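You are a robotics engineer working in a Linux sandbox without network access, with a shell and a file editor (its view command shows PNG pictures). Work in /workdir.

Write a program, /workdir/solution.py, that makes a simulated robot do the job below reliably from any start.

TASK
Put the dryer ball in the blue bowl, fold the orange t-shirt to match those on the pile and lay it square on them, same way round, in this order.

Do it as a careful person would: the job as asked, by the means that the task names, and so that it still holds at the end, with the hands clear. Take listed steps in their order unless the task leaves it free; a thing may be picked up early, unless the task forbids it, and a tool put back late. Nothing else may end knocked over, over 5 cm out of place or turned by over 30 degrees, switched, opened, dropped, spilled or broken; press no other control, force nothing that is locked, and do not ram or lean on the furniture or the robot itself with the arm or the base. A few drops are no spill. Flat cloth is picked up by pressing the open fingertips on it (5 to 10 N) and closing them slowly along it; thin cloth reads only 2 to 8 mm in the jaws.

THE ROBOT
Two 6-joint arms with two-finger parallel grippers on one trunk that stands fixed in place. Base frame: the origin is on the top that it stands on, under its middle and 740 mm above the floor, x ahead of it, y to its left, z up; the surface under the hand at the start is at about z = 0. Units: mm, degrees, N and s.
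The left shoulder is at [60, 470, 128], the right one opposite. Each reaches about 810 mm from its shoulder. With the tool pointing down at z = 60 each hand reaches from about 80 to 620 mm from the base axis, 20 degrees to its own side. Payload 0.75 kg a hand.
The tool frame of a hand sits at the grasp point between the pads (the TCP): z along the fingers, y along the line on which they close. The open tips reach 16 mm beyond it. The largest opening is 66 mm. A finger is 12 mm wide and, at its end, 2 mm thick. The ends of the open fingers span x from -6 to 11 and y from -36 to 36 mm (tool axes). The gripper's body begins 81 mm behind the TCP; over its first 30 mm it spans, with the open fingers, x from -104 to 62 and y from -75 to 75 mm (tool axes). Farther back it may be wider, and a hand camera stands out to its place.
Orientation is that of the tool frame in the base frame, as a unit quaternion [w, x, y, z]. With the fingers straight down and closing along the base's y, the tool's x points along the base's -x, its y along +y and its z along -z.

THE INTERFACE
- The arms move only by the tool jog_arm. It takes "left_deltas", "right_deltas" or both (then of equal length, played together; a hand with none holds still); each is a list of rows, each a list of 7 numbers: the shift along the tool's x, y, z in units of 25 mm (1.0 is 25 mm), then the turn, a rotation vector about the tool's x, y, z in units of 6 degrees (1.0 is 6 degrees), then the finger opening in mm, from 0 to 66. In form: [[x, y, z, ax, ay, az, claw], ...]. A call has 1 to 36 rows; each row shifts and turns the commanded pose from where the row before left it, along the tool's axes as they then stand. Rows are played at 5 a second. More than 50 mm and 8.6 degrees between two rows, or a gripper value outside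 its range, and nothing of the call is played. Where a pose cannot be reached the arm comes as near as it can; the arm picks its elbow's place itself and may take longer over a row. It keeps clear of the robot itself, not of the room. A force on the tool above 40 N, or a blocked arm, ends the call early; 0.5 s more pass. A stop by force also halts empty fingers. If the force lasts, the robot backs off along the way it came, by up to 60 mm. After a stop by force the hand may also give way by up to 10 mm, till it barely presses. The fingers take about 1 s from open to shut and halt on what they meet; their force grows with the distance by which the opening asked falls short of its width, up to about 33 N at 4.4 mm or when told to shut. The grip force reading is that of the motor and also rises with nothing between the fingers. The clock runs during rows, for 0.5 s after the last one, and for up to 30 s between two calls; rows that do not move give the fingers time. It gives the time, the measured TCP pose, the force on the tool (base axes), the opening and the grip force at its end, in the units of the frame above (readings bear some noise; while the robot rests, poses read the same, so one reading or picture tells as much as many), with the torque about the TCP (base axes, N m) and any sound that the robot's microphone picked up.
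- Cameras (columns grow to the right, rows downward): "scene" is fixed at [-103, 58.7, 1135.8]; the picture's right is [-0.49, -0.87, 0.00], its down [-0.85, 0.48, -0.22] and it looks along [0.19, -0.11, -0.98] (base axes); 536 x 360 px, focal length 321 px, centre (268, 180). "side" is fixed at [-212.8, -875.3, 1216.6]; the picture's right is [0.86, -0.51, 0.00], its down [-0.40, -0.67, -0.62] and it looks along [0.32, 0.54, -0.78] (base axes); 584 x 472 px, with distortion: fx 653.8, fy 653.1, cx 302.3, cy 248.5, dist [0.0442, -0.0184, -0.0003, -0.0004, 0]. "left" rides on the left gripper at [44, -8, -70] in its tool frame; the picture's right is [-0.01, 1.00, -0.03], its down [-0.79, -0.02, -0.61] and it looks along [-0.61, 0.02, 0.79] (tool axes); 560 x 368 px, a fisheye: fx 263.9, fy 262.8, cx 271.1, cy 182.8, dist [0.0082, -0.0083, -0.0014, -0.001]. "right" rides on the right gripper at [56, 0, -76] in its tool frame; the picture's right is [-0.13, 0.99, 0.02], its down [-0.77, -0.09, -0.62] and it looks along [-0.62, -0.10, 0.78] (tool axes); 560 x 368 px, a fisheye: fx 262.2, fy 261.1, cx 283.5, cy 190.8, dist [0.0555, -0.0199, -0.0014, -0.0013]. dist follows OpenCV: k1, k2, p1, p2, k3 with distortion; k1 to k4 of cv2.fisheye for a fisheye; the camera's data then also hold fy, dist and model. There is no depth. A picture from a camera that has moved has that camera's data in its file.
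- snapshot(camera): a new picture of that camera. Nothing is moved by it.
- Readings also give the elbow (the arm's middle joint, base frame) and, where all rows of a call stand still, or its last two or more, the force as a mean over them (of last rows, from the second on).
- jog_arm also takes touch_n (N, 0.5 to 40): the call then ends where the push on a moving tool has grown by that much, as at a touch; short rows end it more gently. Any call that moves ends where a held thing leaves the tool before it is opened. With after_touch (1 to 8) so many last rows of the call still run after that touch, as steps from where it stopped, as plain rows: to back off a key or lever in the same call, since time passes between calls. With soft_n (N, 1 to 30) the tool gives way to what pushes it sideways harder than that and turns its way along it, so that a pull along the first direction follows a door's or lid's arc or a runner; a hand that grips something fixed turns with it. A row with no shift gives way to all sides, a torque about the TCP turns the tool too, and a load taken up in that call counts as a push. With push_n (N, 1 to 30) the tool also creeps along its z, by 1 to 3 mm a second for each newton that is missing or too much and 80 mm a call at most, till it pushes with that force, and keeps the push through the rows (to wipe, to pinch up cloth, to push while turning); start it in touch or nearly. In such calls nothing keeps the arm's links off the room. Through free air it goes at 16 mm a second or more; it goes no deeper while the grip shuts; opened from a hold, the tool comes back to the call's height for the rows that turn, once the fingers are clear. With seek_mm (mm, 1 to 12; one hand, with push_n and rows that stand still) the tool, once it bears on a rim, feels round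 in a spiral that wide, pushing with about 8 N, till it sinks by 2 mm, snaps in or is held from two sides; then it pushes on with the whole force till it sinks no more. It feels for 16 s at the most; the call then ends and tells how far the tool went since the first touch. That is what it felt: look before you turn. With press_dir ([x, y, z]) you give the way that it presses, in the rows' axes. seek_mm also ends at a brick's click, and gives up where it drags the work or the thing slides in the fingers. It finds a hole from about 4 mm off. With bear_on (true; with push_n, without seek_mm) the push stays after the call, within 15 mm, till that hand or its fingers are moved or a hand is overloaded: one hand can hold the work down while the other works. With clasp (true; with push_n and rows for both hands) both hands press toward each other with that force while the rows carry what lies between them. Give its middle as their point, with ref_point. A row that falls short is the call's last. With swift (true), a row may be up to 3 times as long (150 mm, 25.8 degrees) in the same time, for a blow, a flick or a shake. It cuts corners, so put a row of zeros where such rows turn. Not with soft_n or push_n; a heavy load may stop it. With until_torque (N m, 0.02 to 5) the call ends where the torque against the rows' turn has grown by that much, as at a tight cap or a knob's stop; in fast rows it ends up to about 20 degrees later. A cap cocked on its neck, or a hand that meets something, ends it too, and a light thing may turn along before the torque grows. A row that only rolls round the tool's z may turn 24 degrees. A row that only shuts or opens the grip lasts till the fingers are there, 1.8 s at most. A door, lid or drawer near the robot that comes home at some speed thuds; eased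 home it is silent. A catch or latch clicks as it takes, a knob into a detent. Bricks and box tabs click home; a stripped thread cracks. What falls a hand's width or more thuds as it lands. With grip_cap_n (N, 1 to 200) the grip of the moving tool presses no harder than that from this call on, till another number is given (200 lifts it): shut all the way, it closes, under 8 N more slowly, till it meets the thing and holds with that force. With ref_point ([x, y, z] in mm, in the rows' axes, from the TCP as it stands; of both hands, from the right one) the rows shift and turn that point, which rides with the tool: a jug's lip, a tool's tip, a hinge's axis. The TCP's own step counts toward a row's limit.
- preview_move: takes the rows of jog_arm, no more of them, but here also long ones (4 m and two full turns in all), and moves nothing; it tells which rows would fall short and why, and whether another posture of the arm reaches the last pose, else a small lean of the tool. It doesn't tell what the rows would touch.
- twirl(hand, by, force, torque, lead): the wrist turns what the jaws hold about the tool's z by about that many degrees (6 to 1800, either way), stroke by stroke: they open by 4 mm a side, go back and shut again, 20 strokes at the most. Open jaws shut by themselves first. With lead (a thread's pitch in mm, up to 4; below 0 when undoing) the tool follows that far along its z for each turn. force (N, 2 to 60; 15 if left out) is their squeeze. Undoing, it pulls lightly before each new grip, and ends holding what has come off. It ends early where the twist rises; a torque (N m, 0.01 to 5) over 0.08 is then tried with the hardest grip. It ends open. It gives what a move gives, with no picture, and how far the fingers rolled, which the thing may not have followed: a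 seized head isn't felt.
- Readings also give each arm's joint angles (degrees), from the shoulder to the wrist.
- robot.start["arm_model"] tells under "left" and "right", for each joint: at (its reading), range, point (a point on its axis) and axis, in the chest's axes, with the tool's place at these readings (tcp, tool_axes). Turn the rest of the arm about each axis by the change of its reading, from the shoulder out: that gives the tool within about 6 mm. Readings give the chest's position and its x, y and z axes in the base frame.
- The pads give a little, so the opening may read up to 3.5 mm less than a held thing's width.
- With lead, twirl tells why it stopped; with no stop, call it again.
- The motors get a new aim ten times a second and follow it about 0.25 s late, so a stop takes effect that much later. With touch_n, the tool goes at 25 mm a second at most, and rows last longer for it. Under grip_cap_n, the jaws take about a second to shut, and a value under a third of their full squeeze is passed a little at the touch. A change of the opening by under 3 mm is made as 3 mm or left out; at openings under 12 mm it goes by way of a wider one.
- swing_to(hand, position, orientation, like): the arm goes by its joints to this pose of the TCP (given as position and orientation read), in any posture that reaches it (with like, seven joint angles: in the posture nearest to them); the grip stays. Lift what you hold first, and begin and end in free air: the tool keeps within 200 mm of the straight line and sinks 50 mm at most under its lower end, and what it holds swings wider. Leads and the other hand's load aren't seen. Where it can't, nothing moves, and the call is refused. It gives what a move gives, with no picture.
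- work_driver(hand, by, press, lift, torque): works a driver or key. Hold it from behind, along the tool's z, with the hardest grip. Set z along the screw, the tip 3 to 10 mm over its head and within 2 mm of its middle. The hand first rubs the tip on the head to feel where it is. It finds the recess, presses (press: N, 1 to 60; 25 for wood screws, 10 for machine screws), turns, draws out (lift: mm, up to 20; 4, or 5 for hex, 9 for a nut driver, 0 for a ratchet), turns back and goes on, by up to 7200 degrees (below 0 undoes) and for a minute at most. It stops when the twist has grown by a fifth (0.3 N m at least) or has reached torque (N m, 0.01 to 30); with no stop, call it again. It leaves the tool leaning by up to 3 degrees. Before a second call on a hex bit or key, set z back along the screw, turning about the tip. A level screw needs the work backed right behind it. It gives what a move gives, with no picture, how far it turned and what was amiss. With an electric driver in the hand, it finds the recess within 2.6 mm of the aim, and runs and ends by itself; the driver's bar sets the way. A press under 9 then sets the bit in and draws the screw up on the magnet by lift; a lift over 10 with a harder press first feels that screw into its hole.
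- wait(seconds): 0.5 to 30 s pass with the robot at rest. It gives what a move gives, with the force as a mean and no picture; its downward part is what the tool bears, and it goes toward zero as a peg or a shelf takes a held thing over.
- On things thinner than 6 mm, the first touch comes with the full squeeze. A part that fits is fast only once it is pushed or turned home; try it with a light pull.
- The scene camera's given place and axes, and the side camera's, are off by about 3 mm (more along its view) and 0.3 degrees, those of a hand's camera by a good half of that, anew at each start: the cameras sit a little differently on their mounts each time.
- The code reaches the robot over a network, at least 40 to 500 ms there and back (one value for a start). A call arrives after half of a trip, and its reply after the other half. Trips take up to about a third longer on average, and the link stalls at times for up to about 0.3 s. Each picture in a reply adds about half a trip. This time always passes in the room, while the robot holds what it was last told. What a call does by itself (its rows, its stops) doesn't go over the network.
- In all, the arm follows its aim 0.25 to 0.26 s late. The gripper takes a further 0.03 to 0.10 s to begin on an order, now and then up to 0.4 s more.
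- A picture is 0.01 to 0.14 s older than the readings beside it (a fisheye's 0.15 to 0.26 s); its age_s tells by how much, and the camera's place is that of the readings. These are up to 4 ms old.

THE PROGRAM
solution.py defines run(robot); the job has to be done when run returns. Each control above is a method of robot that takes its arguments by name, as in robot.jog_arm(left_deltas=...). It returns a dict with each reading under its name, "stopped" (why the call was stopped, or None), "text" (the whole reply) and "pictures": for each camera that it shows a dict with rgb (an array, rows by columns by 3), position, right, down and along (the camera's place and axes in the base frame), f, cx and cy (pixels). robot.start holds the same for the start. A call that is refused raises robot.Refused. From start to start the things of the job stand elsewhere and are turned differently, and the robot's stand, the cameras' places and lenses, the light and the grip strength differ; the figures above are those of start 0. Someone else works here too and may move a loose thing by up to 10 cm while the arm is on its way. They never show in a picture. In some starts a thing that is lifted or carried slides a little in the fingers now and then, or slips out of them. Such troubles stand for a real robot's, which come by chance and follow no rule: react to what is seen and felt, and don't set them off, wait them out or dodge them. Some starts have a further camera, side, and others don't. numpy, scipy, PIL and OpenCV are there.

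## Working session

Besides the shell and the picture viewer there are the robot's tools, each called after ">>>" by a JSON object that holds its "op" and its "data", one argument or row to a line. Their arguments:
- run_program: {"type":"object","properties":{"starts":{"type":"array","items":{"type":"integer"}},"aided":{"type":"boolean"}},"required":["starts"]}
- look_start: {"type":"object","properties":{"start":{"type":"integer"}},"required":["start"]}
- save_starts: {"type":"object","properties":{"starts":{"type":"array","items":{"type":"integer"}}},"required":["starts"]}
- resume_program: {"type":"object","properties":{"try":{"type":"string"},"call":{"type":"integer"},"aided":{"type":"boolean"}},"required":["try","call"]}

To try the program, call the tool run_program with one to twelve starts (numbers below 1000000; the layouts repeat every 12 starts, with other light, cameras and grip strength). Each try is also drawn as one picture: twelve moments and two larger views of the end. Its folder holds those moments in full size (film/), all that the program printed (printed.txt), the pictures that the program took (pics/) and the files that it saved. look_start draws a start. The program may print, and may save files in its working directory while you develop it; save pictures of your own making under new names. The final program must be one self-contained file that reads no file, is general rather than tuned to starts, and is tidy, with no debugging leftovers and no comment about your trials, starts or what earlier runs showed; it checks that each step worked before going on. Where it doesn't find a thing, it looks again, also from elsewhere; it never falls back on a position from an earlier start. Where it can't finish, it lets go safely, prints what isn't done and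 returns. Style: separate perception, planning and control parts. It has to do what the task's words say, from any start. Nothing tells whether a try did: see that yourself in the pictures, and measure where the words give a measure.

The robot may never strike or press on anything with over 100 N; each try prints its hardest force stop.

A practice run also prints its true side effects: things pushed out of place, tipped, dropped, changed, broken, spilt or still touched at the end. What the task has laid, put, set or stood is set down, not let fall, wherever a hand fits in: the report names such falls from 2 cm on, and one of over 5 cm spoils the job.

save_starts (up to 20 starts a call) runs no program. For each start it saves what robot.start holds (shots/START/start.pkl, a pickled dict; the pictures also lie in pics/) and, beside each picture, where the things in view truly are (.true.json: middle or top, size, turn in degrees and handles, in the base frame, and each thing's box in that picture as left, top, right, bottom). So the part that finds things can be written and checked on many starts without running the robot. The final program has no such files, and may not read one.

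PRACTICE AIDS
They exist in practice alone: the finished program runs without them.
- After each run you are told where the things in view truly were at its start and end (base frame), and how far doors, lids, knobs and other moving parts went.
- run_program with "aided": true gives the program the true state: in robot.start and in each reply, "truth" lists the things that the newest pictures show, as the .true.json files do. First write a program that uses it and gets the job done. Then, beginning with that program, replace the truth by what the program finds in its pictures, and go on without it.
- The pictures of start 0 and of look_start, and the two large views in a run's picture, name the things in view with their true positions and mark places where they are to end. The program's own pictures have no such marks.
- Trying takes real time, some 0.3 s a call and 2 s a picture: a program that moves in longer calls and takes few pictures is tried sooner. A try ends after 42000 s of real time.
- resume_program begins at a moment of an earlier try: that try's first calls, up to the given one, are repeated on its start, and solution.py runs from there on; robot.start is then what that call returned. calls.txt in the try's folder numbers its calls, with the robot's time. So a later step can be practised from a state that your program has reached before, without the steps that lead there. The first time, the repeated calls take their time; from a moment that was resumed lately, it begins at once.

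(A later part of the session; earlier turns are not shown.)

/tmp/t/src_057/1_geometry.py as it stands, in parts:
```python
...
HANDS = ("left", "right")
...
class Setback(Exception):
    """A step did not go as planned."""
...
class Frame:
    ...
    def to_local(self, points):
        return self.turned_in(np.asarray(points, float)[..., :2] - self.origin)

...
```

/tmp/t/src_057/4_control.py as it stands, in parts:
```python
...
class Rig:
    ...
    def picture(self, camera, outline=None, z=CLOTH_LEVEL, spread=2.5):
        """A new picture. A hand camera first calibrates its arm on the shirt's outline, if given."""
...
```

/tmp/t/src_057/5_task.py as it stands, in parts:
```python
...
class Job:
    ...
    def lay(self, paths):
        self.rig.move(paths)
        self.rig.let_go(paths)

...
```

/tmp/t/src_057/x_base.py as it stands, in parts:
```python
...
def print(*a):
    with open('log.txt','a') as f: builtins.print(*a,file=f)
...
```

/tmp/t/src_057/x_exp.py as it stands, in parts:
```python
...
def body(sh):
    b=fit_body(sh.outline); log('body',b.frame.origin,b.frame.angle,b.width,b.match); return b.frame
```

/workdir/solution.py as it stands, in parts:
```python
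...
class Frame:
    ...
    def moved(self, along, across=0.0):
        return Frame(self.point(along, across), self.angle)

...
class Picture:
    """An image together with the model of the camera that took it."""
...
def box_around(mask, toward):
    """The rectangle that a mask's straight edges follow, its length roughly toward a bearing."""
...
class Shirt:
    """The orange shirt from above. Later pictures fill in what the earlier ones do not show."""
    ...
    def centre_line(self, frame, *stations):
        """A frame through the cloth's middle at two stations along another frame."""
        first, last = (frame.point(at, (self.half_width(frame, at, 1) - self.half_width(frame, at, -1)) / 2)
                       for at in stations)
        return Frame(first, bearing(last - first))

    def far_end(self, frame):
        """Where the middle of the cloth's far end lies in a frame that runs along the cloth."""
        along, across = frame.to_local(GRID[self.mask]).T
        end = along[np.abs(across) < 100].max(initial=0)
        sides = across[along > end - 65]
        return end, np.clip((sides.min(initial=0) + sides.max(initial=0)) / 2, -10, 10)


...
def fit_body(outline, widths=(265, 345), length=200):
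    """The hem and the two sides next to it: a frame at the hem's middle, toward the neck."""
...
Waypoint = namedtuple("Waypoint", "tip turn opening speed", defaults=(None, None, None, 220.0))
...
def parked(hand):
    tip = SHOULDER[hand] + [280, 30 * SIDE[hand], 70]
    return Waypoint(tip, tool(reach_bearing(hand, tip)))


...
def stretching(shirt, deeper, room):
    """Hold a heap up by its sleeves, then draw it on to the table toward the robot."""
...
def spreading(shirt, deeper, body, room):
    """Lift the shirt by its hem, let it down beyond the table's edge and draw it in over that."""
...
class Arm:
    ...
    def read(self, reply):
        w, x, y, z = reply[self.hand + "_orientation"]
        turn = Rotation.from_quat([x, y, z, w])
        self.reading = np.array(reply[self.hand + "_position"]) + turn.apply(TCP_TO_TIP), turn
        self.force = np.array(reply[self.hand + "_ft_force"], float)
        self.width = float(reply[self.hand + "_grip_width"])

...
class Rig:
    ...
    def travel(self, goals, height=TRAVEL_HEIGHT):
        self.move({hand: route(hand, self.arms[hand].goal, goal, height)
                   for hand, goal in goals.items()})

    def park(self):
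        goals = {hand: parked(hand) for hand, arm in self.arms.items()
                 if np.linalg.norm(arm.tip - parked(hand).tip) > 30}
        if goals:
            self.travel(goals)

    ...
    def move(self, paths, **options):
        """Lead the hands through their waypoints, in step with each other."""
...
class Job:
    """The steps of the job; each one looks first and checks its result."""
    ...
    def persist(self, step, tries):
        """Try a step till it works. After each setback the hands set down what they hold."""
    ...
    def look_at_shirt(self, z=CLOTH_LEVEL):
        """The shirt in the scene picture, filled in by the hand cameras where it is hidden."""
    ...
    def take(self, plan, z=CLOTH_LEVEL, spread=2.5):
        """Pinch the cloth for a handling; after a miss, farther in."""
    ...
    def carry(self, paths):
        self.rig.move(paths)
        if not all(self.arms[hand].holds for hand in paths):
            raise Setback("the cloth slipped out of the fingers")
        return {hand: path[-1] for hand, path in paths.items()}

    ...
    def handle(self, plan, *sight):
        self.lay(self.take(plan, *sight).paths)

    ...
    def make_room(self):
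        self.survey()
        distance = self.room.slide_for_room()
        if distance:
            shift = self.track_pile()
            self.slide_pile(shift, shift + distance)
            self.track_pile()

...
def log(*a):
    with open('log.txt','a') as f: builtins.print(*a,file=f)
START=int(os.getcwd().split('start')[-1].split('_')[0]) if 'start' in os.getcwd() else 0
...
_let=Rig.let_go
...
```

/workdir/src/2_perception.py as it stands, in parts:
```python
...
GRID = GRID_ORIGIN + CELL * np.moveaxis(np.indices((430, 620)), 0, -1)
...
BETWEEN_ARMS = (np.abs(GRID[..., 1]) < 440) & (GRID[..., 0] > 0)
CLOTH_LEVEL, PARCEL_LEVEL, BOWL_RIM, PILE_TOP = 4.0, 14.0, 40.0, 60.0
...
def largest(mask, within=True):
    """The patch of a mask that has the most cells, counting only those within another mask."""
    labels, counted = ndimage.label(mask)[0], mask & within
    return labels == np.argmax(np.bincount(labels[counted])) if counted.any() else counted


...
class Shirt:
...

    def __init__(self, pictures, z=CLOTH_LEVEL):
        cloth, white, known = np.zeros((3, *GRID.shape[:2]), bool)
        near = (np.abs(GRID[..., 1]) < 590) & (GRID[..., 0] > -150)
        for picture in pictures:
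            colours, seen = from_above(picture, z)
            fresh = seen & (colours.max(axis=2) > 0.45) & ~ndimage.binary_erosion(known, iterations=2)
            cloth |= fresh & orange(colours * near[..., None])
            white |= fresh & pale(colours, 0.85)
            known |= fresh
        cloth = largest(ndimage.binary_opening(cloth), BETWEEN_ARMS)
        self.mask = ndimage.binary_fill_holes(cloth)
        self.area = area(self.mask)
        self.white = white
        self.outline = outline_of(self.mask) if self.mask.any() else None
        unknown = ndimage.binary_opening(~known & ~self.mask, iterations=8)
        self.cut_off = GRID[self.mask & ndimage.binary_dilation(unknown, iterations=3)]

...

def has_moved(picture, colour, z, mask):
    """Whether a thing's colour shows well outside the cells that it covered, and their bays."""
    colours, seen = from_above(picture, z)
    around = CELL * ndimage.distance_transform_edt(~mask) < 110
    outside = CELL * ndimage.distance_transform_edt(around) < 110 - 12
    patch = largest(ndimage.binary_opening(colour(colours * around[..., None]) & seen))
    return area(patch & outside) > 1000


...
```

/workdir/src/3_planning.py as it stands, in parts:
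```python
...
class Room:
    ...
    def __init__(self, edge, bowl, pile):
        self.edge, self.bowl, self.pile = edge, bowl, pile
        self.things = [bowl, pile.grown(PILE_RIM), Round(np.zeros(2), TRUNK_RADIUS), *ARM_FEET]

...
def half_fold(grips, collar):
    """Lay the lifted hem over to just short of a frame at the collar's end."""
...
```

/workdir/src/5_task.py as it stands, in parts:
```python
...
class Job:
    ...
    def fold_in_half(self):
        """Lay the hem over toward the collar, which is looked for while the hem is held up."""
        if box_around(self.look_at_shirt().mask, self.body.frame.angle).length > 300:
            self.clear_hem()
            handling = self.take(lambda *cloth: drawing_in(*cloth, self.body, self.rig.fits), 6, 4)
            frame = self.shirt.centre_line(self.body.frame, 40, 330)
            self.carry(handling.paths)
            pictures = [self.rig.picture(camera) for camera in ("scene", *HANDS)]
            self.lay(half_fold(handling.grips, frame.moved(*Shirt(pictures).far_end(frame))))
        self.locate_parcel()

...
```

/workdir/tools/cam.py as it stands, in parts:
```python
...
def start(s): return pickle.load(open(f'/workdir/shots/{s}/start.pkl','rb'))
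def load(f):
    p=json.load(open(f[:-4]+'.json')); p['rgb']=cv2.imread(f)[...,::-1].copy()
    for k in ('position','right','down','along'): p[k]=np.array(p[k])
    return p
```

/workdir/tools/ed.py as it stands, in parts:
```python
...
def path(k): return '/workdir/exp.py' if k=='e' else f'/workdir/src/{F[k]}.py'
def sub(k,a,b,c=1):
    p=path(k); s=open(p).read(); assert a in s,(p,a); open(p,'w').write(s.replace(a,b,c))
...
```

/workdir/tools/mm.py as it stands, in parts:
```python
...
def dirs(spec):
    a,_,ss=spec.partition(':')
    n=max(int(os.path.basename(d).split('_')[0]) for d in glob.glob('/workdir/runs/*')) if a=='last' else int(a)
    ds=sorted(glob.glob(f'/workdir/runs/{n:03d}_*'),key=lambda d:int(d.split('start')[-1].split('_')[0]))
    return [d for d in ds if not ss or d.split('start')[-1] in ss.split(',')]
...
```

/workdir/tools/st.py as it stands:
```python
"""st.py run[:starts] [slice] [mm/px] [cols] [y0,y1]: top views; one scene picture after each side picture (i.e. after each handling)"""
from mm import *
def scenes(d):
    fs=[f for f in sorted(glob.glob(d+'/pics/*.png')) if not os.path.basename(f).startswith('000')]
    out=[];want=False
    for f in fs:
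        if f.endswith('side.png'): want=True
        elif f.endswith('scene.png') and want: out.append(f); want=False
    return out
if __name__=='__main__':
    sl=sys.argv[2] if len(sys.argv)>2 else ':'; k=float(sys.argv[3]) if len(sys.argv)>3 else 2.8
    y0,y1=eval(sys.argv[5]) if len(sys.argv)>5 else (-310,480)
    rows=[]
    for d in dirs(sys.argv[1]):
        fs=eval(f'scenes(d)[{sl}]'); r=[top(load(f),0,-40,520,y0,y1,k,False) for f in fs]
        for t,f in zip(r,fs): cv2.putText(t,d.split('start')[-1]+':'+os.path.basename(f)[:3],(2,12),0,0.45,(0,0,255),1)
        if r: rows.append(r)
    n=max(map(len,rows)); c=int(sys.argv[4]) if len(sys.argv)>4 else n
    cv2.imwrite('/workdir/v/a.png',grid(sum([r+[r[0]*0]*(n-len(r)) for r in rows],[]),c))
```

```bash
cd /workdir/tools; cat > /tmp/t/fe.py <<'E'
import sys; sys.path.insert(0,'/workdir/tools'); sys.path.insert(0,'/workdir')
from st import *
import solution as S
S.log=lambda *a:0
from scipy import ndimage
def triples(d):
    fs=[f for f in sorted(glob.glob(d+'/pics/*.png'))]
    nm=[(int(os.path.basename(f)[:3]),os.path.basename(f)[4:-4]) for f in fs]
    out=[]
    for i in range(4,len(fs)-2):
        if [n[1] for n in nm[i-3:i+3]]==['scene','left','right']*2 and nm[i][0]-nm[i-1][0]>2:
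            out.append((fs[i-4],fs[i:i+3]))
    return out
if __name__=='__main__':
  for run in sys.argv[1:]:
    for d in dirs(run):
        for before,tr in triples(d)[:1]:
            sh=S.Shirt([S.Picture(load(before))]); b=S.box_around(sh.mask,0)
            F=b.frame.moved(-b.length/2); F=sh.centre_line(F,40,330)
            ps=[S.Picture(load(f)) for f in tr]
            r=[S.Shirt(q).far_end(F)[0] for q in (ps,ps[:1],ps[1:2],ps[2:])]
            print(os.path.basename(d),np.int_(r),'x',int(F.origin[0]),'len',int(b.length),flush=True)
E
timeout 570 python /tmp/t/fe.py 57 55 54 53 52 | awk '{printf "%s; ", $0} NR%2==0{print ""}'
```

```text
057_start372 [329 329 314 309] x 116 len 431; 057_start375 [329 329 335 336] x 135 len 404; 
057_start383 [330 330 344 301] x 118 len 417; 057_start386 [315 315 337 305] x 110 len 426; 
057_start388 [319 319 300 322] x 124 len 419; 057_start389 [321 321 337 336] x 114 len 413; 
057_start390 [318 318 299 301] x 115 len 423; 057_start391 [317 317 314 306] x 115 len 424; 
057_start392 [165 327 299 287] x 101 len 422; 057_start393 [322 322 321 338] x 124 len 400; 
057_start394 [322 322 304 334] x 112 len 413; 055_start368 [317 317 301 287] x 99 len 416; 
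055_start373 [318 318 326 326] x 109 len 414; 055_start374 [323 323 354 313] x 109 len 419; 
055_start375 [320 320 330 327] x 134 len 406; 055_start376 [326 326 298 324] x 120 len 414; 
055_start377 [318 318 330 337] x 119 len 404; 055_start378 [320 320 308 303] x 121 len 416; 
055_start379 [315 315 310 305] x 124 len 425; 055_start381 [314 314 304 313] x 131 len 401; 
055_start382 [325 325 311 338] x 114 len 419; 055_start383 [332 332 349 306] x 120 len 417; 
054_start360 [334 334 319 312] x 106 len 441; 054_start361 [324 324 328 336] x 124 len 397; 
054_start362 [323 323 360 326] x 106 len 422; 054_start363 [312 312 336 320] x 137 len 396; 
054_start364 [326 326 306 332] x 127 len 410; 054_start365 [322 322 326 334] x 113 len 412; 
054_start366 [318 318 307 299] x 120 len 415; 054_start367 [330 330 322 318] x 117 len 434; 
054_start368 [325 325 307 296] x 108 len 413; 054_start369 [328 328 313 326] x 134 len 403; 
054_start370 [321 321 298 330] x 114 len 422; 054_start371 [322 322 336 296] x 113 len 418; 
053_start348 [325 325 323 316] x 114 len 422; 053_start349 [324 324 329 334] x 115 len 416; 
053_start350 [312 312 339 302] x 102 len 425; 053_start351 [319 319 345 326] x 117 len 422; 
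053_start352 [326 326 299 329] x 128 len 408; 053_start353 [319 319 339 342] x 105 len 417; 
053_start354 [321 321 305 303] x 106 len 421; 053_start355 [325 325 313 314] x 115 len 427; 
053_start356 [332 332 312 291] x 109 len 417; 053_start357 [323 323 317 326] x 119 len 422; 
053_start358 [322 322 297 339] x 106 len 414; 053_start359 [323 323 345 301] x 99 len 421; 
```

```bash
cd /workdir; grep -n "^found\|^body" runs/057_start385/log.txt | head -14 | tail -5 | cut -c1-200; grep -A8 "^\[8[5-9] " runs/057_start385/log.txt | cut -c1-220 | head -24; ls runs/057_start385/pics | grep -c side; sed -n 1,246p src/4_control.py
```

```text
47:found the dryer ball Round(centre=array([362.,  -2.]), radius=np.float64(26.0))
61:found the blue bowl True
62:found the pile Box(frame=F([294.4 283.8],6.8), length=np.float64(214.86175897036338), width=np.float64(178.51238366673604))
63:found the blue bowl Round(centre=array([ 246.3, -412.1]), radius=57.15035629272461)
64:found the table's edge F([459.9 -44.3],-5.5)
[88 138s/386] pinch/press l[415 62 5] e[ 3 -1 13] F[ 0 0 12] w30.1 L11 | r[ 417 -209 3] e[1 1 8] F[0 0 7] w29.9 L11
[89 140s/415] take/pinch l[406 54 5] e[ 6 -1 13] F[ 1 0 11] w1.9 L11 | r[ 410 -202 3] e[7 0 8] F[7 3 9] w1.9 L11
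[90 143s/454] handle/lay l[376 89 411] e[274 -31 400] F[ 3 -3 4] w1.9 L40 | r[ 353 -171 421] e[274 -34 410] F[3 2 7] w0.0 L34
   !! ['stopped in row 11 (right hand): the held thing left the tool; the commanded pose is now the measured one']
SETBACK a move was cut short (stopped in row 11 (right hand): the held thing left the tool; the commanded pose is now the measured one) ['handle', 'lay', 'move', '_play']
[91 148s/514] free_hands/lay l[399 54 25] e[-1 -3 11] F[-6 8 2] w1.7 L10
[93 149s/543] _lg/let_go l[402 55 24] e[ 3 -2 11] F[-4 6 4] w23.3 L11
[94 151s/565] _lg/let_go l[397 61 77] e[ 0 1 -7] F[ 2 -2 -5] w23.6 L9
[95 155s/577] free_hands/park l[339 498 196] e[-1 -2 -2] F[ 4 0 -1] w23.6 L1 | r[ 339 -498 199] e[-1 2 2] F[5 0 3] w0.0 L2
NOTE free_hands   ~~~~~~~~~~^^^^^^^^^^^^^^^   File "solution.py", line 1345, in _play     raise Setback(f"a move was cut short ({reply['stopped'] or 'out of reach'})") <run_path>.Setback: a move was cut short (stopped in
22
# ======================================================================================
# Control
# ======================================================================================

ROWS_PER_SECOND, ROWS_PER_CALL = 5, 36
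SHIFT_UNIT, TURN_UNIT = 25.0, 6.0
LONGEST_SHIFT, LONGEST_TURN = 46.0, 8.3
JOINT_FRICTION = 11.0
# The angle by which an arm hangs below its command, about the shoulder.
SAG = 0.85
EASY_POSTURE = [0, 0, 0, 90, 0, 90, 0]


class Arm:
    """What is known of one arm: its last command, its readings and its calibration."""

    def __init__(self, hand, reply):
        self.hand = hand
        self.calibration = Calibration(hand)
        self.read(reply)
        self.adopt_reading()
        self.opening = min(self.width, WIDE_OPEN)

    def read(self, reply):
        w, x, y, z = reply[self.hand + "_orientation"]
        turn = Rotation.from_quat([x, y, z, w])
        self.reading = np.array(reply[self.hand + "_position"]) + turn.apply(TCP_TO_TIP), turn
        self.force = np.array(reply[self.hand + "_ft_force"], float)
        self.width = float(reply[self.hand + "_grip_width"])

    def adopt_reading(self):
        self.command = self.reading

    @property
    def tip(self):
        return self.calibration.corrected(*self.reading)[0]

    @property
    def goal(self):
        return Waypoint(*self.calibration.corrected(*self.raised(*self.command, -SAG)), self.opening)

    @property
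    def holds(self):
        return self.opening < 1 and self.width > 0.7

    @property
    def lag(self):
        """How far sideways the fingertips have come to rest from their goal."""
        return np.clip((self.tip - self.goal.tip)[:2], -6, 6)

    @property
    def stiffness(self):
        """Newtons for each mm by which the fingertips are commanded into the table."""
        return float(np.clip(1.2 * (510 / reach(self.hand, self.tip)) ** 2.5, 0.5, 4.0))

    def raised(self, tip, turn, angle):
        shoulder, spin = SHOULDER[self.hand], swung(angle, reach_bearing(self.hand, tip))
        return shoulder + spin.apply(tip - shoulder), spin * turn

    def command_for(self, tip, turn):
        """The pose to command for a true one, leaned as the reach demands; None if out of reach."""
        outward = reach_bearing(self.hand, tip)
        for lean in sorted(range(-40, 100, 2), key=abs):
            command = self.raised(*self.calibration.corrected(tip, swung(lean, outward) * turn, -1), SAG)
            if Posture(self.hand, *command).feasible():
                return command
        return None

    def rows_needed(self, command, speed, swift):
        shift = np.linalg.norm(command[0] - self.command[0])
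        turn = np.degrees((self.command[1].inv() * command[1]).magnitude())
        fewest = max(shift / LONGEST_SHIFT, turn / LONGEST_TURN) / (2 if swift else 1)
        return int(np.ceil(max(shift * ROWS_PER_SECOND / speed, fewest, 1)))

    def rows_to(self, command, opening, count):
        """Rows that lead evenly to a new command, which then counts as given."""
        (tip, turn), first_opening = self.command, self.opening
        stride = (command[0] - tip) / count
        spin = (turn.inv() * command[1]).as_rotvec(degrees=True) / count
        step = Rotation.from_rotvec(spin, degrees=True)
        rows = []
        for width in np.linspace(first_opening, opening, count + 1)[1:]:
            shift = turn.inv().apply(stride) + TCP_TO_TIP - step.apply(TCP_TO_TIP)
            rows.append(np.r_[shift / SHIFT_UNIT, spin / TURN_UNIT, width].tolist())
            turn = turn * step
        self.command, self.opening = command, opening
        return rows


class Rig:
    """The robot's two arms and its cameras."""

    def __init__(self, robot):
        self.robot = robot
        self.arms = {hand: Arm(hand, robot.start) for hand in HANDS}

    def picture(self, camera, outline=None, z=CLOTH_LEVEL, spread=2.5):
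        """A new picture. A hand camera first calibrates its arm on the shirt's outline, if given."""
        picture = Picture(self.robot.snapshot(camera=camera)["pictures"][camera])
        arm = self.arms.get(camera)
        if arm and outline:
            arm.calibration.observe_outline(*arm.reading, picture.position, shirt_edge_rays(picture),
                                            outline, z, spread)
        if arm:
            picture.displace(*arm.calibration.error(*arm.reading))
        return picture

    def fits(self, hand, waypoint):
        """Whether a hand clears the trunk there, both truly and as the robot itself reckons."""
        tip, turn, opening, _ = waypoint
        poses = (tip, turn), self.arms[hand].calibration.corrected(tip, turn, -1)
        return all(clears_trunk(hand, *pose, opening) for pose in poses)

    def travel(self, goals, height=TRAVEL_HEIGHT):
        self.move({hand: route(hand, self.arms[hand].goal, goal, height)
                   for hand, goal in goals.items()})

    def park(self):
        goals = {hand: parked(hand) for hand, arm in self.arms.items()
                 if np.linalg.norm(arm.tip - parked(hand).tip) > 30}
        if goals:
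            self.travel(goals)

    def swing_aside(self):
        """Park the empty, raised hands by their joints. Unlike rows, this bends a straightened arm."""
        for hand, arm in self.arms.items():
            if arm.holds or arm.tip[2] < TRAVEL_HEIGHT - 15:
                continue
            tip, turn = arm.command_for(*parked(hand)[:2])
            position, orientation = tip - turn.apply(TCP_TO_TIP), np.roll(turn.as_quat(), 1)
            with suppress(self.robot.Refused):
                reply = self.robot.swing_to(hand=hand, position=position.tolist(),
                                            orientation=orientation.tolist(), like=EASY_POSTURE)
                arm.read(reply)
                arm.command = arm.reading if reply["stopped"] else (tip, turn)

    def move(self, paths, **options):
        """Lead the hands through their waypoints, in step with each other."""
        rows = {hand: [] for hand in paths}
        legs = {hand: self._legs(hand, path) for hand, path in paths.items()}
        for index in range(max(map(len, legs.values()))):
            leg = {hand: own[min(index, len(own) - 1)] for hand, own in legs.items()}
            count = max(self.arms[hand].rows_needed(command, speed, options.get("swift"))
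                        for hand, (command, _, speed) in leg.items())
            for hand, (command, opening, _) in leg.items():
                rows[hand] += self.arms[hand].rows_to(command, opening, count)
        self._play(rows, options)

    def _legs(self, hand, path):
        arm = self.arms[hand]
        last, legs = arm.goal, []
        for waypoint in path:
            last = Waypoint(*(old if new is None else new for old, new in zip(last, waypoint)))
            command = arm.command_for(last.tip, last.turn)
            if command is None:
                raise Setback(f"the {hand} hand cannot reach {np.round(last.tip)}")
            legs.append((command, last.opening, last.speed))
        return legs

    def _play(self, rows, options):
        for first in range(0, max(map(len, rows.values())), ROWS_PER_CALL):
            part = {hand + "_deltas": own[first:first + ROWS_PER_CALL] for hand, own in rows.items()}
            try:
                reply = self.robot.jog_arm(**part, **options)
            except self.robot.Refused as refusal:
                reply = dict(self.robot.wait(seconds=0.5), stopped=str(refusal))
            for arm in self.arms.values():
                arm.read(reply)
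            if reply["stopped"] or "out of reach" in reply["text"]:
                for hand in rows:
                    self.arms[hand].adopt_reading()
                raise Setback(f"a move was cut short ({reply['stopped'] or 'out of reach'})")

    def press(self, spots, force):
        """Lower the fingertips to spots on a surface, whose height is roughly known, till they bear."""
        paths = {}
        for hand, spot in spots.items():
            arm = self.arms[hand]
            aim = spot[:2] - arm.lag
            paths[hand] = [Waypoint(at_height(aim, arm.goal.tip[2] - 4), speed=60),
                           Waypoint(at_height(aim, spot[2] + 12), speed=120),
                           Waypoint(at_height(aim, spot[2] - force / arm.stiffness), speed=50)]
        for _ in range(12):
            self.move(paths)
            paths = {}
            for hand in spots:
                arm = self.arms[hand]
                lack = force - arm.force[2]
                if not -7 < lack < 2.5:
                    deeper = lack / arm.stiffness + 1.5 * (lack > 0)
                    paths[hand] = [Waypoint(arm.goal.tip - deeper * UP)]
            if not paths:
                return
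        raise Setback("the fingertips did not come to rest on the surface")

    def feel_table(self, hand, spot, turn):
        """Touch the bare table gently, to learn its height for this arm."""
        arm = self.arms[hand]
        self.travel({hand: Waypoint(at_height(spot, 26), turn, 14.0)})
        idle = arm.force[2]
        lowest = turn.apply(list(product((-6, 6), (-9, 9), [0])))[:, 2].min()
        for z in np.arange(14.0 - lowest, -40.0, -min(4.0, 8 / arm.stiffness)):
            self.move({hand: [Waypoint(at_height(spot, z), speed=50)]})
            if arm.force[2] > idle + 6:
                return arm.calibration.observe_height(*arm.reading, -lowest)
        raise Setback("the table was not felt")

    def pinch(self, grips, force):
        """Press the open fingertips on the cloth and close them slowly along it."""
        self.press({hand: grip[0].tip + UP for hand, grip in grips.items()}, force)
        pressed = {hand: self.arms[hand].goal.tip - grip[0].tip for hand, grip in grips.items()}
        # A ridge of cloth may pop out or a fingertip may snag; the fingers then go on from there.
        for _ in range(5):
            with suppress(Setback):
                return self.move({hand: [step._replace(tip=step.tip + pressed[hand], speed=42)
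                                         for step in grip[1:] + 2 * grip[-1:]
                                         if step.opening <= max(self.arms[hand].width, 0)]
                                  for hand, grip in grips.items()})
        raise Setback("the fingers could not be shut on the cloth")

    def stroke(self, strokes, force=7.5):
        """Press the shut fingertips on a surface and draw them along it."""
        height = max(start.tip[2] for start, _ in strokes.values()) + 62
        above = {hand: Waypoint(at_height(start.tip, height), start.turn, 0.0)
                 for hand, (start, _) in strokes.items()}
        if all(np.linalg.norm(goal.tip - self.arms[hand].tip) < 90 for hand, goal in above.items()):
            self.move({hand: [goal._replace(speed=120)] for hand, goal in above.items()})
        else:
            self.travel(above)
        self.press({hand: start.tip for hand, (start, _) in strokes.items()}, force)
        self.move({hand: [end._replace(tip=self.arms[hand].goal.tip + end.tip - start.tip)]
                   for hand, (start, end) in strokes.items()})
        self.move({hand: [Waypoint(at_height(self.arms[hand].tip, height), speed=120)] for hand in strokes})

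    def let_go(self, hands):
        """Open the fingers just enough, so that they do not plough the cloth, and draw them off."""
        self.move({hand: [Waypoint(opening=24.0)] for hand in hands})
        paths = {}
        for hand in hands:
            tip, turn, *_ = self.arms[hand].goal
            eased = tip + JOINT_FRICTION / self.arms[hand].stiffness * UP
            paths[hand] = [Waypoint(eased)] + [Waypoint(eased + rise * UP - 25 * turn.apply(UP), speed=100)
                                               for rise in (15, 35)]
        self.move(paths)
```

```bash
cd /workdir/tools; python - <<'E'
from ed import *
sub('q','''    def __init__(self, pictures, z=CLOTH_LEVEL):
        cloth, white''','''    def __init__(self, pictures, z=CLOTH_LEVEL, within=BETWEEN_ARMS):
        cloth, white''')
sub('q','largest(ndimage.binary_opening(cloth), BETWEEN_ARMS)','largest(ndimage.binary_opening(cloth), within)')
sub('q','''def has_moved(picture''','''def find_collar(pictures, frame):
    """A frame at the far end of the strip that runs along another frame, while its hem is held up."""
    beyond_wrists = BETWEEN_ARMS & (frame.to_local(GRID)[..., 0] > 250)
    along, across = Shirt(pictures, within=beyond_wrists).far_end(frame)
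    return frame.moved(along, across) if 270 < along < 380 else None


def has_moved(picture''')
sub('t','''            pictures = [self.rig.picture(camera) for camera in ("scene", *HANDS)]
            self.lay(half_fold(handling.grips, frame.moved(*Shirt(pictures).far_end(frame))))
''','''            collar = find_collar([self.rig.picture(camera) for camera in ("scene", *HANDS)], frame)
            if collar is None:
                raise Setback("the t-shirt's collar was not seen")
            self.lay(half_fold(handling.grips, collar))
''')
E
cd ..; ./mk; sed -i 's/r=\[S.Shirt(q).*/c=S.find_collar(ps,F); r=[S.Shirt(ps).far_end(F)[0],F.to_local(c.origin)[0]]/' /tmp/t/fe.py; cd tools; python /tmp/t/fe.py 57 54 | awk '{printf "%s %s ", $2,$3}'; cd ..; sed -n 62,156p src/3_planning.py; grep -c "" runs/057_start385/calls.txt; for d in runs/057_*; do echo -n "$(basename $d):$(ls $d/pics | grep -c side) "; done
```

```text
unused ['START']
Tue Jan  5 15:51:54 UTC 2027
[329 329] [329 329] [330 330] [315 315] [319 319] [321 321] [318 318] [317 317] [165 327] [322 322] [322 322] [334 334] [324 324] [323 323] [312 312] [326 326] [322 322] [318 318] [330 330] [325 325] [328 328] [321 321] [322 322] 

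def parked(hand):
    tip = SHOULDER[hand] + [280, 30 * SIDE[hand], 70]
    return Waypoint(tip, tool(reach_bearing(hand, tip)))


def viewpoint(hand, point):
    """A high pose from which the hand's camera looks down on a point, clear of the fingers."""
    outward = reach_bearing(hand, point)
    point = point + max(190 - reach(hand, point), 0) * heading(outward)
    yaw = 90 * round((outward + 120 * SIDE[hand]) / 90)
    turn = tool(yaw, 20, yaw + 180)
    for height in range(470, 290, -20):
        tip = at_height(point + 18 * heading(yaw), height) + turn.apply([-50.0, 0.0, 88.0])
        if Posture(hand, tip, turn).stretch < 580:
            break
    return Waypoint(tip, turn, WIDE_OPEN)


def route(hand, start, goal, height=TRAVEL_HEIGHT):
    """Up, across and down again; in front of the trunk, and without winding the wrist up."""
    first, last = (at_height(end.tip, max(end.tip[2], height)) for end in (start, goal))
    middle = (first + last) / 2
    if first[1] * last[1] < 0:
        middle[0] = max(middle[0], 170)
    roll = np.mean([wrapped(yaw_of(end.turn) - reach_bearing(hand, end.tip)) for end in (start, goal)])
    return [Waypoint(first, speed=goal.speed),
            Waypoint(middle, tool(reach_bearing(hand, middle) + roll), goal.opening, goal.speed),
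            goal._replace(tip=last), goal._replace(speed=min(goal.speed, 170))]


class Room:
    """The free room on the table."""

    def __init__(self, edge, bowl, pile):
        self.edge, self.bowl, self.pile = edge, bowl, pile
        self.things = [bowl, pile.grown(PILE_RIM), Round(np.zeros(2), TRUNK_RADIUS), *ARM_FEET]

    def with_pile(self, pile):
        return Room(self.edge, self.bowl, pile)

    def clearance(self, points, *others):
        """The distance to the nearest thing that stands on the table; negative inside it."""
        return np.min([thing.distance(points) for thing in (*self.things, *others)], axis=0)

    def has_finger_room(self, tip, outward):
        """Whether an open finger, which spreads outward toward the hand, can come down at a point."""
        knuckle = tip + 14 * heading(outward)
        return self.bowl.distance(tip) > 10 and self.pile.distance(knuckle) > PILE_RIM + 17

    def overhang(self, points):
        return self.edge.to_local(points)[..., 0]

    def free_spot(self, *others):
        """A bare spot that both hands reach."""
        free = np.min([self.clearance(GRID, *others), -self.overhang(GRID) - 20, GRID[..., 0] - 60], axis=0)
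        stretch = np.maximum(*(reach(hand, GRID) for hand in HANDS))
        merit = np.minimum(free, 65) - 0.02 * stretch - 0.4 * np.maximum(stretch - 570, 0)
        return GRID[np.unravel_index(np.argmax(merit), merit.shape)]

    def lane(self, x):
        """The free stretch across the table, as its lowest and highest y, at a distance ahead."""
        ys = np.arange(-292.0, 293.0, 4.0)
        points = level_points(x + np.arange(-50, 51, 25), ys, 0)[..., :2]
        free = ys[largest(self.clearance(points).min(axis=0) > 10)]
        return free[0], free[-1]

    def crowding(self, place):
        """How badly a shirt that is spread along a frame, and a hand at its left corner, are hemmed in."""
        half = np.concatenate([np.linspace(a, b, 5) for a, b in zip(SHIRT_SHAPE[1:], SHIRT_SHAPE[2:])])
        shape = place.to_world(np.concatenate([half, half * [1, -1], np.linspace((25, 180), (70, 180), 10)]))
        return np.sum(np.maximum(24 - self.clearance(shape), 0) ** 2)

    def folding_place(self):
        """Where the spread shirt fits best: a frame from its hem, by the trunk, to its neck."""
        def cost(place):
            return (self.crowding(place) + 3 * (place.angle - self.edge.angle / 2) ** 2
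                    + 0.15 * place.origin[1] ** 2 + 0.3 * max(place.point(290, 0)[1], 0) ** 2)

        # Off the middle, a corner of the folded hem lies before the trunk and needs room for a finger.
        places = (Frame((HEM_LINE + 0.7 * max(abs(y - 4) - 14, 0), y), angle)
                  for y in range(-40, 61, 4) for angle in range(-7, 8))
        return min(places, key=cost)

    def slide_for_room(self):
        """How far the pile has to slide aside, so that the shirt can be spread."""
        def cost(distance):
            room = self.with_pile(slid(self.pile, 0, distance))
            if distance and room.pile.distance(ARM_FEET[0].corners()).min() < 10:
                return np.inf
            return room.crowding(room.folding_place()) + 1500 * (distance > 0) + 3 * distance

        return min(takewhile(lambda distance: cost(distance) < np.inf, range(0, 161, 10)), key=cost)

210
057_start372:20 057_start375:20 057_start383:20 057_start385:22 057_start386:20 057_start388:20 057_start389:20 057_start390:20 057_start391:20 057_start392:18 057_start393:20 057_start394:20 
```

```bash
cd /workdir; cp -r src /tmp/t/src_058; cat > exp.py <<'E'
def go(robot):
    j=Job(robot); rig=j.rig
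    j.persist(j.get_bearings,2); j.persist(j.put_ball_in_bowl,5); j.make_room()
    for _ in range(3):
        j.body=fit_body(j.look_at_shirt().outline)
        if j.body and j.body.match>0.6: break
        j.handle(lambda *cloth: stretching(*cloth, j.room), 20, 8)
    h=j.take(lambda *cloth: spreading(*cloth, j.body, j.room))
    j.carry({k:p[:2] for k,p in h.paths.items()})
    lost,hand=HANDS[::1 if START%2 else -1]
    rig.move({lost:[Waypoint(opening=40.)]*3})
    log('DROPPED',lost,robot.n)
    pickle.dump(({k:[tuple(w) for w in p] for k,p in h.paths.items()},),open('h.pkl','wb'))
    rig.travel({lost:parked(lost)})
    def pics():
        if 'side' in robot.start['pictures']: rig.picture('side')
        rig.picture('scene')
    pics(); log('HANG',robot.n)
    own,other=h.paths[hand][2:],h.paths[lost][2:]
    v=START//2%2
    shares=[(0.5,0.5,0.5,0.2,0,0),(1,1,0.9,0.2,0,0)][v]
    rig.move({hand:[a._replace(tip=a.tip+s*(b.tip-a.tip)*0.8) for a,b,s in zip(own,other,shares)]})
    pics(); log('LAID',robot.n)
    _let(rig,[hand]); rig.park(); pics()
E
./mk; python -c "import ast;ast.parse(open('solution.py').read())"
```

```text
unused ['real_run']
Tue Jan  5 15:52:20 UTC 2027
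```

>>> {"op": "run_program", "data": {
  "starts": [385,386,388,390,391,393]
}}

```text
start 385: the program ran to its end; ended at 164 s after 102 calls; force stops 0; side effects: none; picture: runs/058_start385/film.png
truly, at the start (base frame, mm): dryer ball middle [56.0, 201.0, 26.0], turned -123.0 degrees; blue bowl top [237.0, -402.0, 3.0], turned 83.0 degrees; orange t-shirt middle [157.0, -86.0, 20.0], its own corners (two of the hem, then the upper outer ends) [[199.0, -91.0, 2.0], [209.0, -69.0, 0.0], [139.0, 9.0, 0.0], [269.0, -166.0, 1.0]], the middle of its top edge [161.0, -135.0, 0.0], 28% lying open; enamel bowl middle [237.0, -402.0, 20.0], turned 83.0 degrees; folded t-shirt middle [291.0, 293.0, 51.0], turned 96.0 degrees; folded t-shirt middle [285.0, 283.0, 30.0], turned 97.0 degrees; folded t-shirt middle [289.0, 289.0, 9.0], turned 95.0 degrees; side brush middle [284.0, 767.0, 39.0], turned 84.0 degrees
truly, at the end (base frame, mm): dryer ball middle [245.0, -409.0, 30.0], turned -139.0 degrees; blue bowl top [241.0, -404.0, 3.0], turned 78.0 degrees; orange t-shirt middle [364.0, -128.0, -11.0], its own corners (two of the hem, then the upper outer ends) [[83.0, -149.0, 9.0], [377.0, -154.0, 24.0], [438.0, -149.0, -153.0], [421.0, -230.0, 23.0]], the middle of its top edge [473.0, -85.0, -67.0], 35% lying open; enamel bowl middle [241.0, -404.0, 20.0], turned 78.0 degrees; folded t-shirt middle [291.0, 293.0, 51.0], turned 96.0 degrees; folded t-shirt middle [285.0, 283.0, 30.0], turned 97.0 degrees; folded t-shirt middle [289.0, 289.0, 9.0], turned 95.0 degrees; side brush middle [284.0, 767.0, 39.0], turned 84.0 degrees; side brush middle [125.0, 784.0, 39.0], turned 84.0 degrees

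start 386: the program ran to its end; ended at 270 s after 139 calls; force stops 0; side effects: none; picture: runs/058_start386/film.png
truly, at the start (base frame, mm): dryer ball middle [105.0, 292.0, 21.0], turned 118.0 degrees; blue bowl top [294.0, -416.0, -2.0], turned 52.0 degrees; orange t-shirt middle [205.0, -49.0, 15.0], its own corners (two of the hem, then the upper outer ends) [[239.0, -72.0, -4.0], [259.0, -58.0, -4.0], [233.0, 43.0, -5.0], [267.0, -171.0, -4.0]], the middle of its top edge [185.0, -94.0, -5.0], 29% lying open; enamel bowl middle [294.0, -416.0, 13.0], turned 52.0 degrees; folded t-shirt middle [301.0, 358.0, 46.0], turned 93.0 degrees; folded t-shirt middle [294.0, 351.0, 25.0], turned 95.0 degrees; folded t-shirt middle [300.0, 360.0, 4.0], turned 92.0 degrees
truly, at the end (base frame, mm): dryer ball middle [293.0, -411.0, 25.0], turned 43.0 degrees; blue bowl top [294.0, -416.0, -2.0], turned 52.0 degrees; orange t-shirt middle [373.0, 101.0, -8.0], its own corners (two of the hem, then the upper outer ends) [[376.0, 128.0, 17.0], [100.0, 138.0, 8.0], [447.0, 132.0, 2.0], [470.0, -14.0, -112.0]], the middle of its top edge [493.0, 191.0, -72.0], 42% lying open; folded t-shirt middle [301.0, 358.0, 46.0], turned 93.0 degrees; enamel bowl middle [294.0, -416.0, 13.0], turned 52.0 degrees; folded t-shirt middle [294.0, 351.0, 25.0], turned 95.0 degrees; folded t-shirt middle [300.0, 360.0, 4.0], turned 92.0 degrees

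start 388: the program ran to its end; ended at 152 s after 97 calls; force stops 0; side effects: none; picture: runs/058_start388/film.png
truly, at the start (base frame, mm): dryer ball middle [73.0, 311.0, 24.0], turned 72.0 degrees; blue bowl top [357.0, -252.0, 4.0], turned 75.0 degrees; orange t-shirt middle [249.0, 45.0, 21.0], its own corners (two of the hem, then the upper outer ends) [[280.0, 17.0, 2.0], [301.0, 28.0, 1.0], [290.0, 132.0, 1.0], [293.0, -85.0, 2.0]], the middle of its top edge [224.0, 3.0, 1.0], 28% lying open; folded t-shirt middle [284.0, 332.0, 52.0], turned 89.0 degrees; folded t-shirt middle [276.0, 326.0, 31.0], turned 90.0 degrees; enamel bowl middle [357.0, -252.0, 20.0], turned 75.0 degrees; folded t-shirt middle [283.0, 334.0, 10.0], turned 88.0 degrees
truly, at the end (base frame, mm): dryer ball middle [356.0, -253.0, 28.0], turned 54.0 degrees; blue bowl top [357.0, -252.0, 4.0], turned 75.0 degrees; orange t-shirt middle [373.0, 103.0, 0.0], its own corners (two of the hem, then the upper outer ends) [[341.0, 100.0, 24.0], [117.0, 166.0, 14.0], [452.0, 68.0, 7.0], [475.0, 35.0, -82.0]], the middle of its top edge [492.0, 124.0, -80.0], 41% lying open; folded t-shirt middle [284.0, 332.0, 52.0], turned 89.0 degrees; folded t-shirt middle [276.0, 326.0, 31.0], turned 90.0 degrees; folded t-shirt middle [283.0, 334.0, 10.0], turned 88.0 degrees; enamel bowl middle [357.0, -252.0, 20.0], turned 75.0 degrees

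start 390: the program ran to its end; ended at 160 s after 101 calls; force stops 0; side effects: none; picture: runs/058_start390/film.png
truly, at the start (base frame, mm): dryer ball middle [23.0, 187.0, 17.0], turned -88.0 degrees; blue bowl top [364.0, -310.0, -6.0], turned 94.0 degrees; orange t-shirt middle [180.0, -134.0, 11.0], its own corners (two of the hem, then the upper outer ends) [[211.0, -162.0, -7.0], [232.0, -150.0, -8.0], [219.0, -46.0, -9.0], [226.0, -264.0, -8.0]], the middle of its top edge [155.0, -177.0, -8.0], 28% lying open; enamel bowl middle [364.0, -310.0, 11.0], turned 94.0 degrees; folded t-shirt middle [313.0, 358.0, 42.0], turned 102.0 degrees; folded t-shirt middle [307.0, 350.0, 21.0], turned 103.0 degrees; folded t-shirt middle [311.0, 355.0, 0.0], turned 100.0 degrees
truly, at the end (base frame, mm): dryer ball middle [358.0, -306.0, 21.0], turned -122.0 degrees; blue bowl top [365.0, -308.0, -6.0], turned 97.0 degrees; orange t-shirt middle [380.0, 60.0, -9.0], its own corners (two of the hem, then the upper outer ends) [[360.0, 100.0, 10.0], [123.0, 119.0, 17.0], [470.0, 85.0, -7.0], [458.0, -58.0, -98.0]], the middle of its top edge [518.0, 132.0, -79.0], 43% lying open; folded t-shirt middle [313.0, 358.0, 42.0], turned 102.0 degrees; folded t-shirt middle [307.0, 350.0, 21.0], turned 103.0 degrees; folded t-shirt middle [311.0, 355.0, 0.0], turned 100.0 degrees; enamel bowl middle [365.0, -308.0, 11.0], turned 97.0 degrees

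start 391: the program ran to its end; ended at 189 s after 99 calls; force stops 0; side effects: none; picture: runs/058_start391/film.png
truly, at the start (base frame, mm): dryer ball middle [33.0, 269.0, 16.0], turned -140.0 degrees; blue bowl top [150.0, -222.0, -6.0], turned 103.0 degrees; orange t-shirt middle [242.0, 55.0, 11.0], its own corners (two of the hem, then the upper outer ends) [[281.0, 40.0, -7.0], [297.0, 59.0, -8.0], [248.0, 151.0, -9.0], [330.0, -50.0, -8.0]], the middle of its top edge [233.0, 7.0, -8.0], 29% lying open; folded t-shirt middle [318.0, 385.0, 42.0], turned 100.0 degrees; folded t-shirt middle [312.0, 374.0, 21.0], turned 101.0 degrees; enamel bowl middle [150.0, -222.0, 9.0], turned 103.0 degrees; folded t-shirt middle [316.0, 382.0, 0.0], turned 98.0 degrees
truly, at the end (base frame, mm): dryer ball middle [150.0, -223.0, 20.0], turned -138.0 degrees; blue bowl top [150.0, -223.0, -6.0], turned 104.0 degrees; orange t-shirt middle [382.0, -63.0, -5.0], its own corners (two of the hem, then the upper outer ends) [[103.0, -96.0, 2.0], [341.0, 63.0, 1.0], [560.0, -51.0, -71.0], [458.0, -45.0, -9.0]], the middle of its top edge [493.0, -35.0, -58.0], 38% lying open; folded t-shirt middle [318.0, 385.0, 42.0], turned 100.0 degrees; folded t-shirt middle [312.0, 374.0, 21.0], turned 101.0 degrees; folded t-shirt middle [316.0, 382.0, 0.0], turned 98.0 degrees; enamel bowl middle [150.0, -223.0, 9.0], turned 104.0 degrees

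start 393: the program ran to its end; ended at 156 s after 98 calls; force stops 0; side effects: none; picture: runs/058_start393/film.png
truly, at the start (base frame, mm): dryer ball middle [-4.0, 279.0, 23.0], turned 82.0 degrees; blue bowl top [240.0, -349.0, 2.0], turned 61.0 degrees; orange t-shirt middle [230.0, 13.0, 19.0], its own corners (two of the hem, then the upper outer ends) [[270.0, 0.0, 1.0], [285.0, 20.0, -1.0], [231.0, 109.0, -1.0], [325.0, -87.0, 0.0]], the middle of its top edge [225.0, -36.0, -1.0], 29% lying open; enamel bowl middle [240.0, -349.0, 18.0], turned 61.0 degrees; folded t-shirt middle [204.0, 274.0, 50.0], turned 92.0 degrees; folded t-shirt middle [196.0, 268.0, 29.0], turned 93.0 degrees; folded t-shirt middle [204.0, 277.0, 8.0], turned 90.0 degrees
truly, at the end (base frame, mm): dryer ball middle [233.0, -352.0, 27.0], turned 9.0 degrees; blue bowl top [240.0, -349.0, 2.0], turned 61.0 degrees; orange t-shirt middle [382.0, -110.0, -10.0], its own corners (two of the hem, then the upper outer ends) [[114.0, -174.0, 4.0], [365.0, -76.0, 27.0], [463.0, -17.0, -119.0], [466.0, -72.0, -3.0]], the middle of its top edge [471.0, -167.0, -99.0], 38% lying open; enamel bowl middle [240.0, -349.0, 18.0], turned 61.0 degrees; folded t-shirt middle [204.0, 274.0, 50.0], turned 92.0 degrees; folded t-shirt middle [196.0, 268.0, 29.0], turned 93.0 degrees; folded t-shirt middle [204.0, 277.0, 8.0], turned 90.0 degrees
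```

```bash
cd /workdir/tools; cat > /tmp/t/v58.py <<'E'
import sys; sys.path.insert(0,'/workdir/tools')
from st import *
B={385:(377,-154),386:(376,128),388:(341,100),390:(360,100),391:(341,63),393:(365,-76)}
ims=[];tops=[]
for d in dirs('58'):
    s=int(d.split('start')[-1])
    fs=sorted(glob.glob(d+'/pics/*.png')); sc=[f for f in fs if f.endswith('scene.png')]; sd=[f for f in fs if f.endswith('side.png')]
    t=top(load(sc[-1]),10,20,560,-270,270,2.0,False)
    x,y=B[s]; cv2.circle(t,(int((270-y)/2),int((560-x)/2)),4,(255,0,0),1)
    tops.append(t)
    im=cv2.imread(sd[-3]); ims.append(cv2.resize(im[0:300,130:430],(270,270)))
cv2.imwrite('/workdir/v/a.png',np.vstack([np.hstack(ims),np.hstack([cv2.resize(t,(270,270)) for t in tops])]))
E
rm -f ../v/a.png; python /tmp/t/v58.py; grep -c MISS ../runs/058_start386/log.txt; grep "SETBACK\|MOVED\|^body" ../runs/058_start386/log.txt | cut -c1-200
```

```text
0
SETBACK the pile was not found ['survey', 'locate_pile', 'move', 'search']
body None
body Body(frame=F([393.9 -22.6],177.0), width=np.float64(309.2784357274179), match=np.float64(0.8294881675489051))
body Body(frame=F([393.9 -22.6],177.0), width=np.float64(309.48844700754427), match=np.float64(0.8300275392868456))
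```

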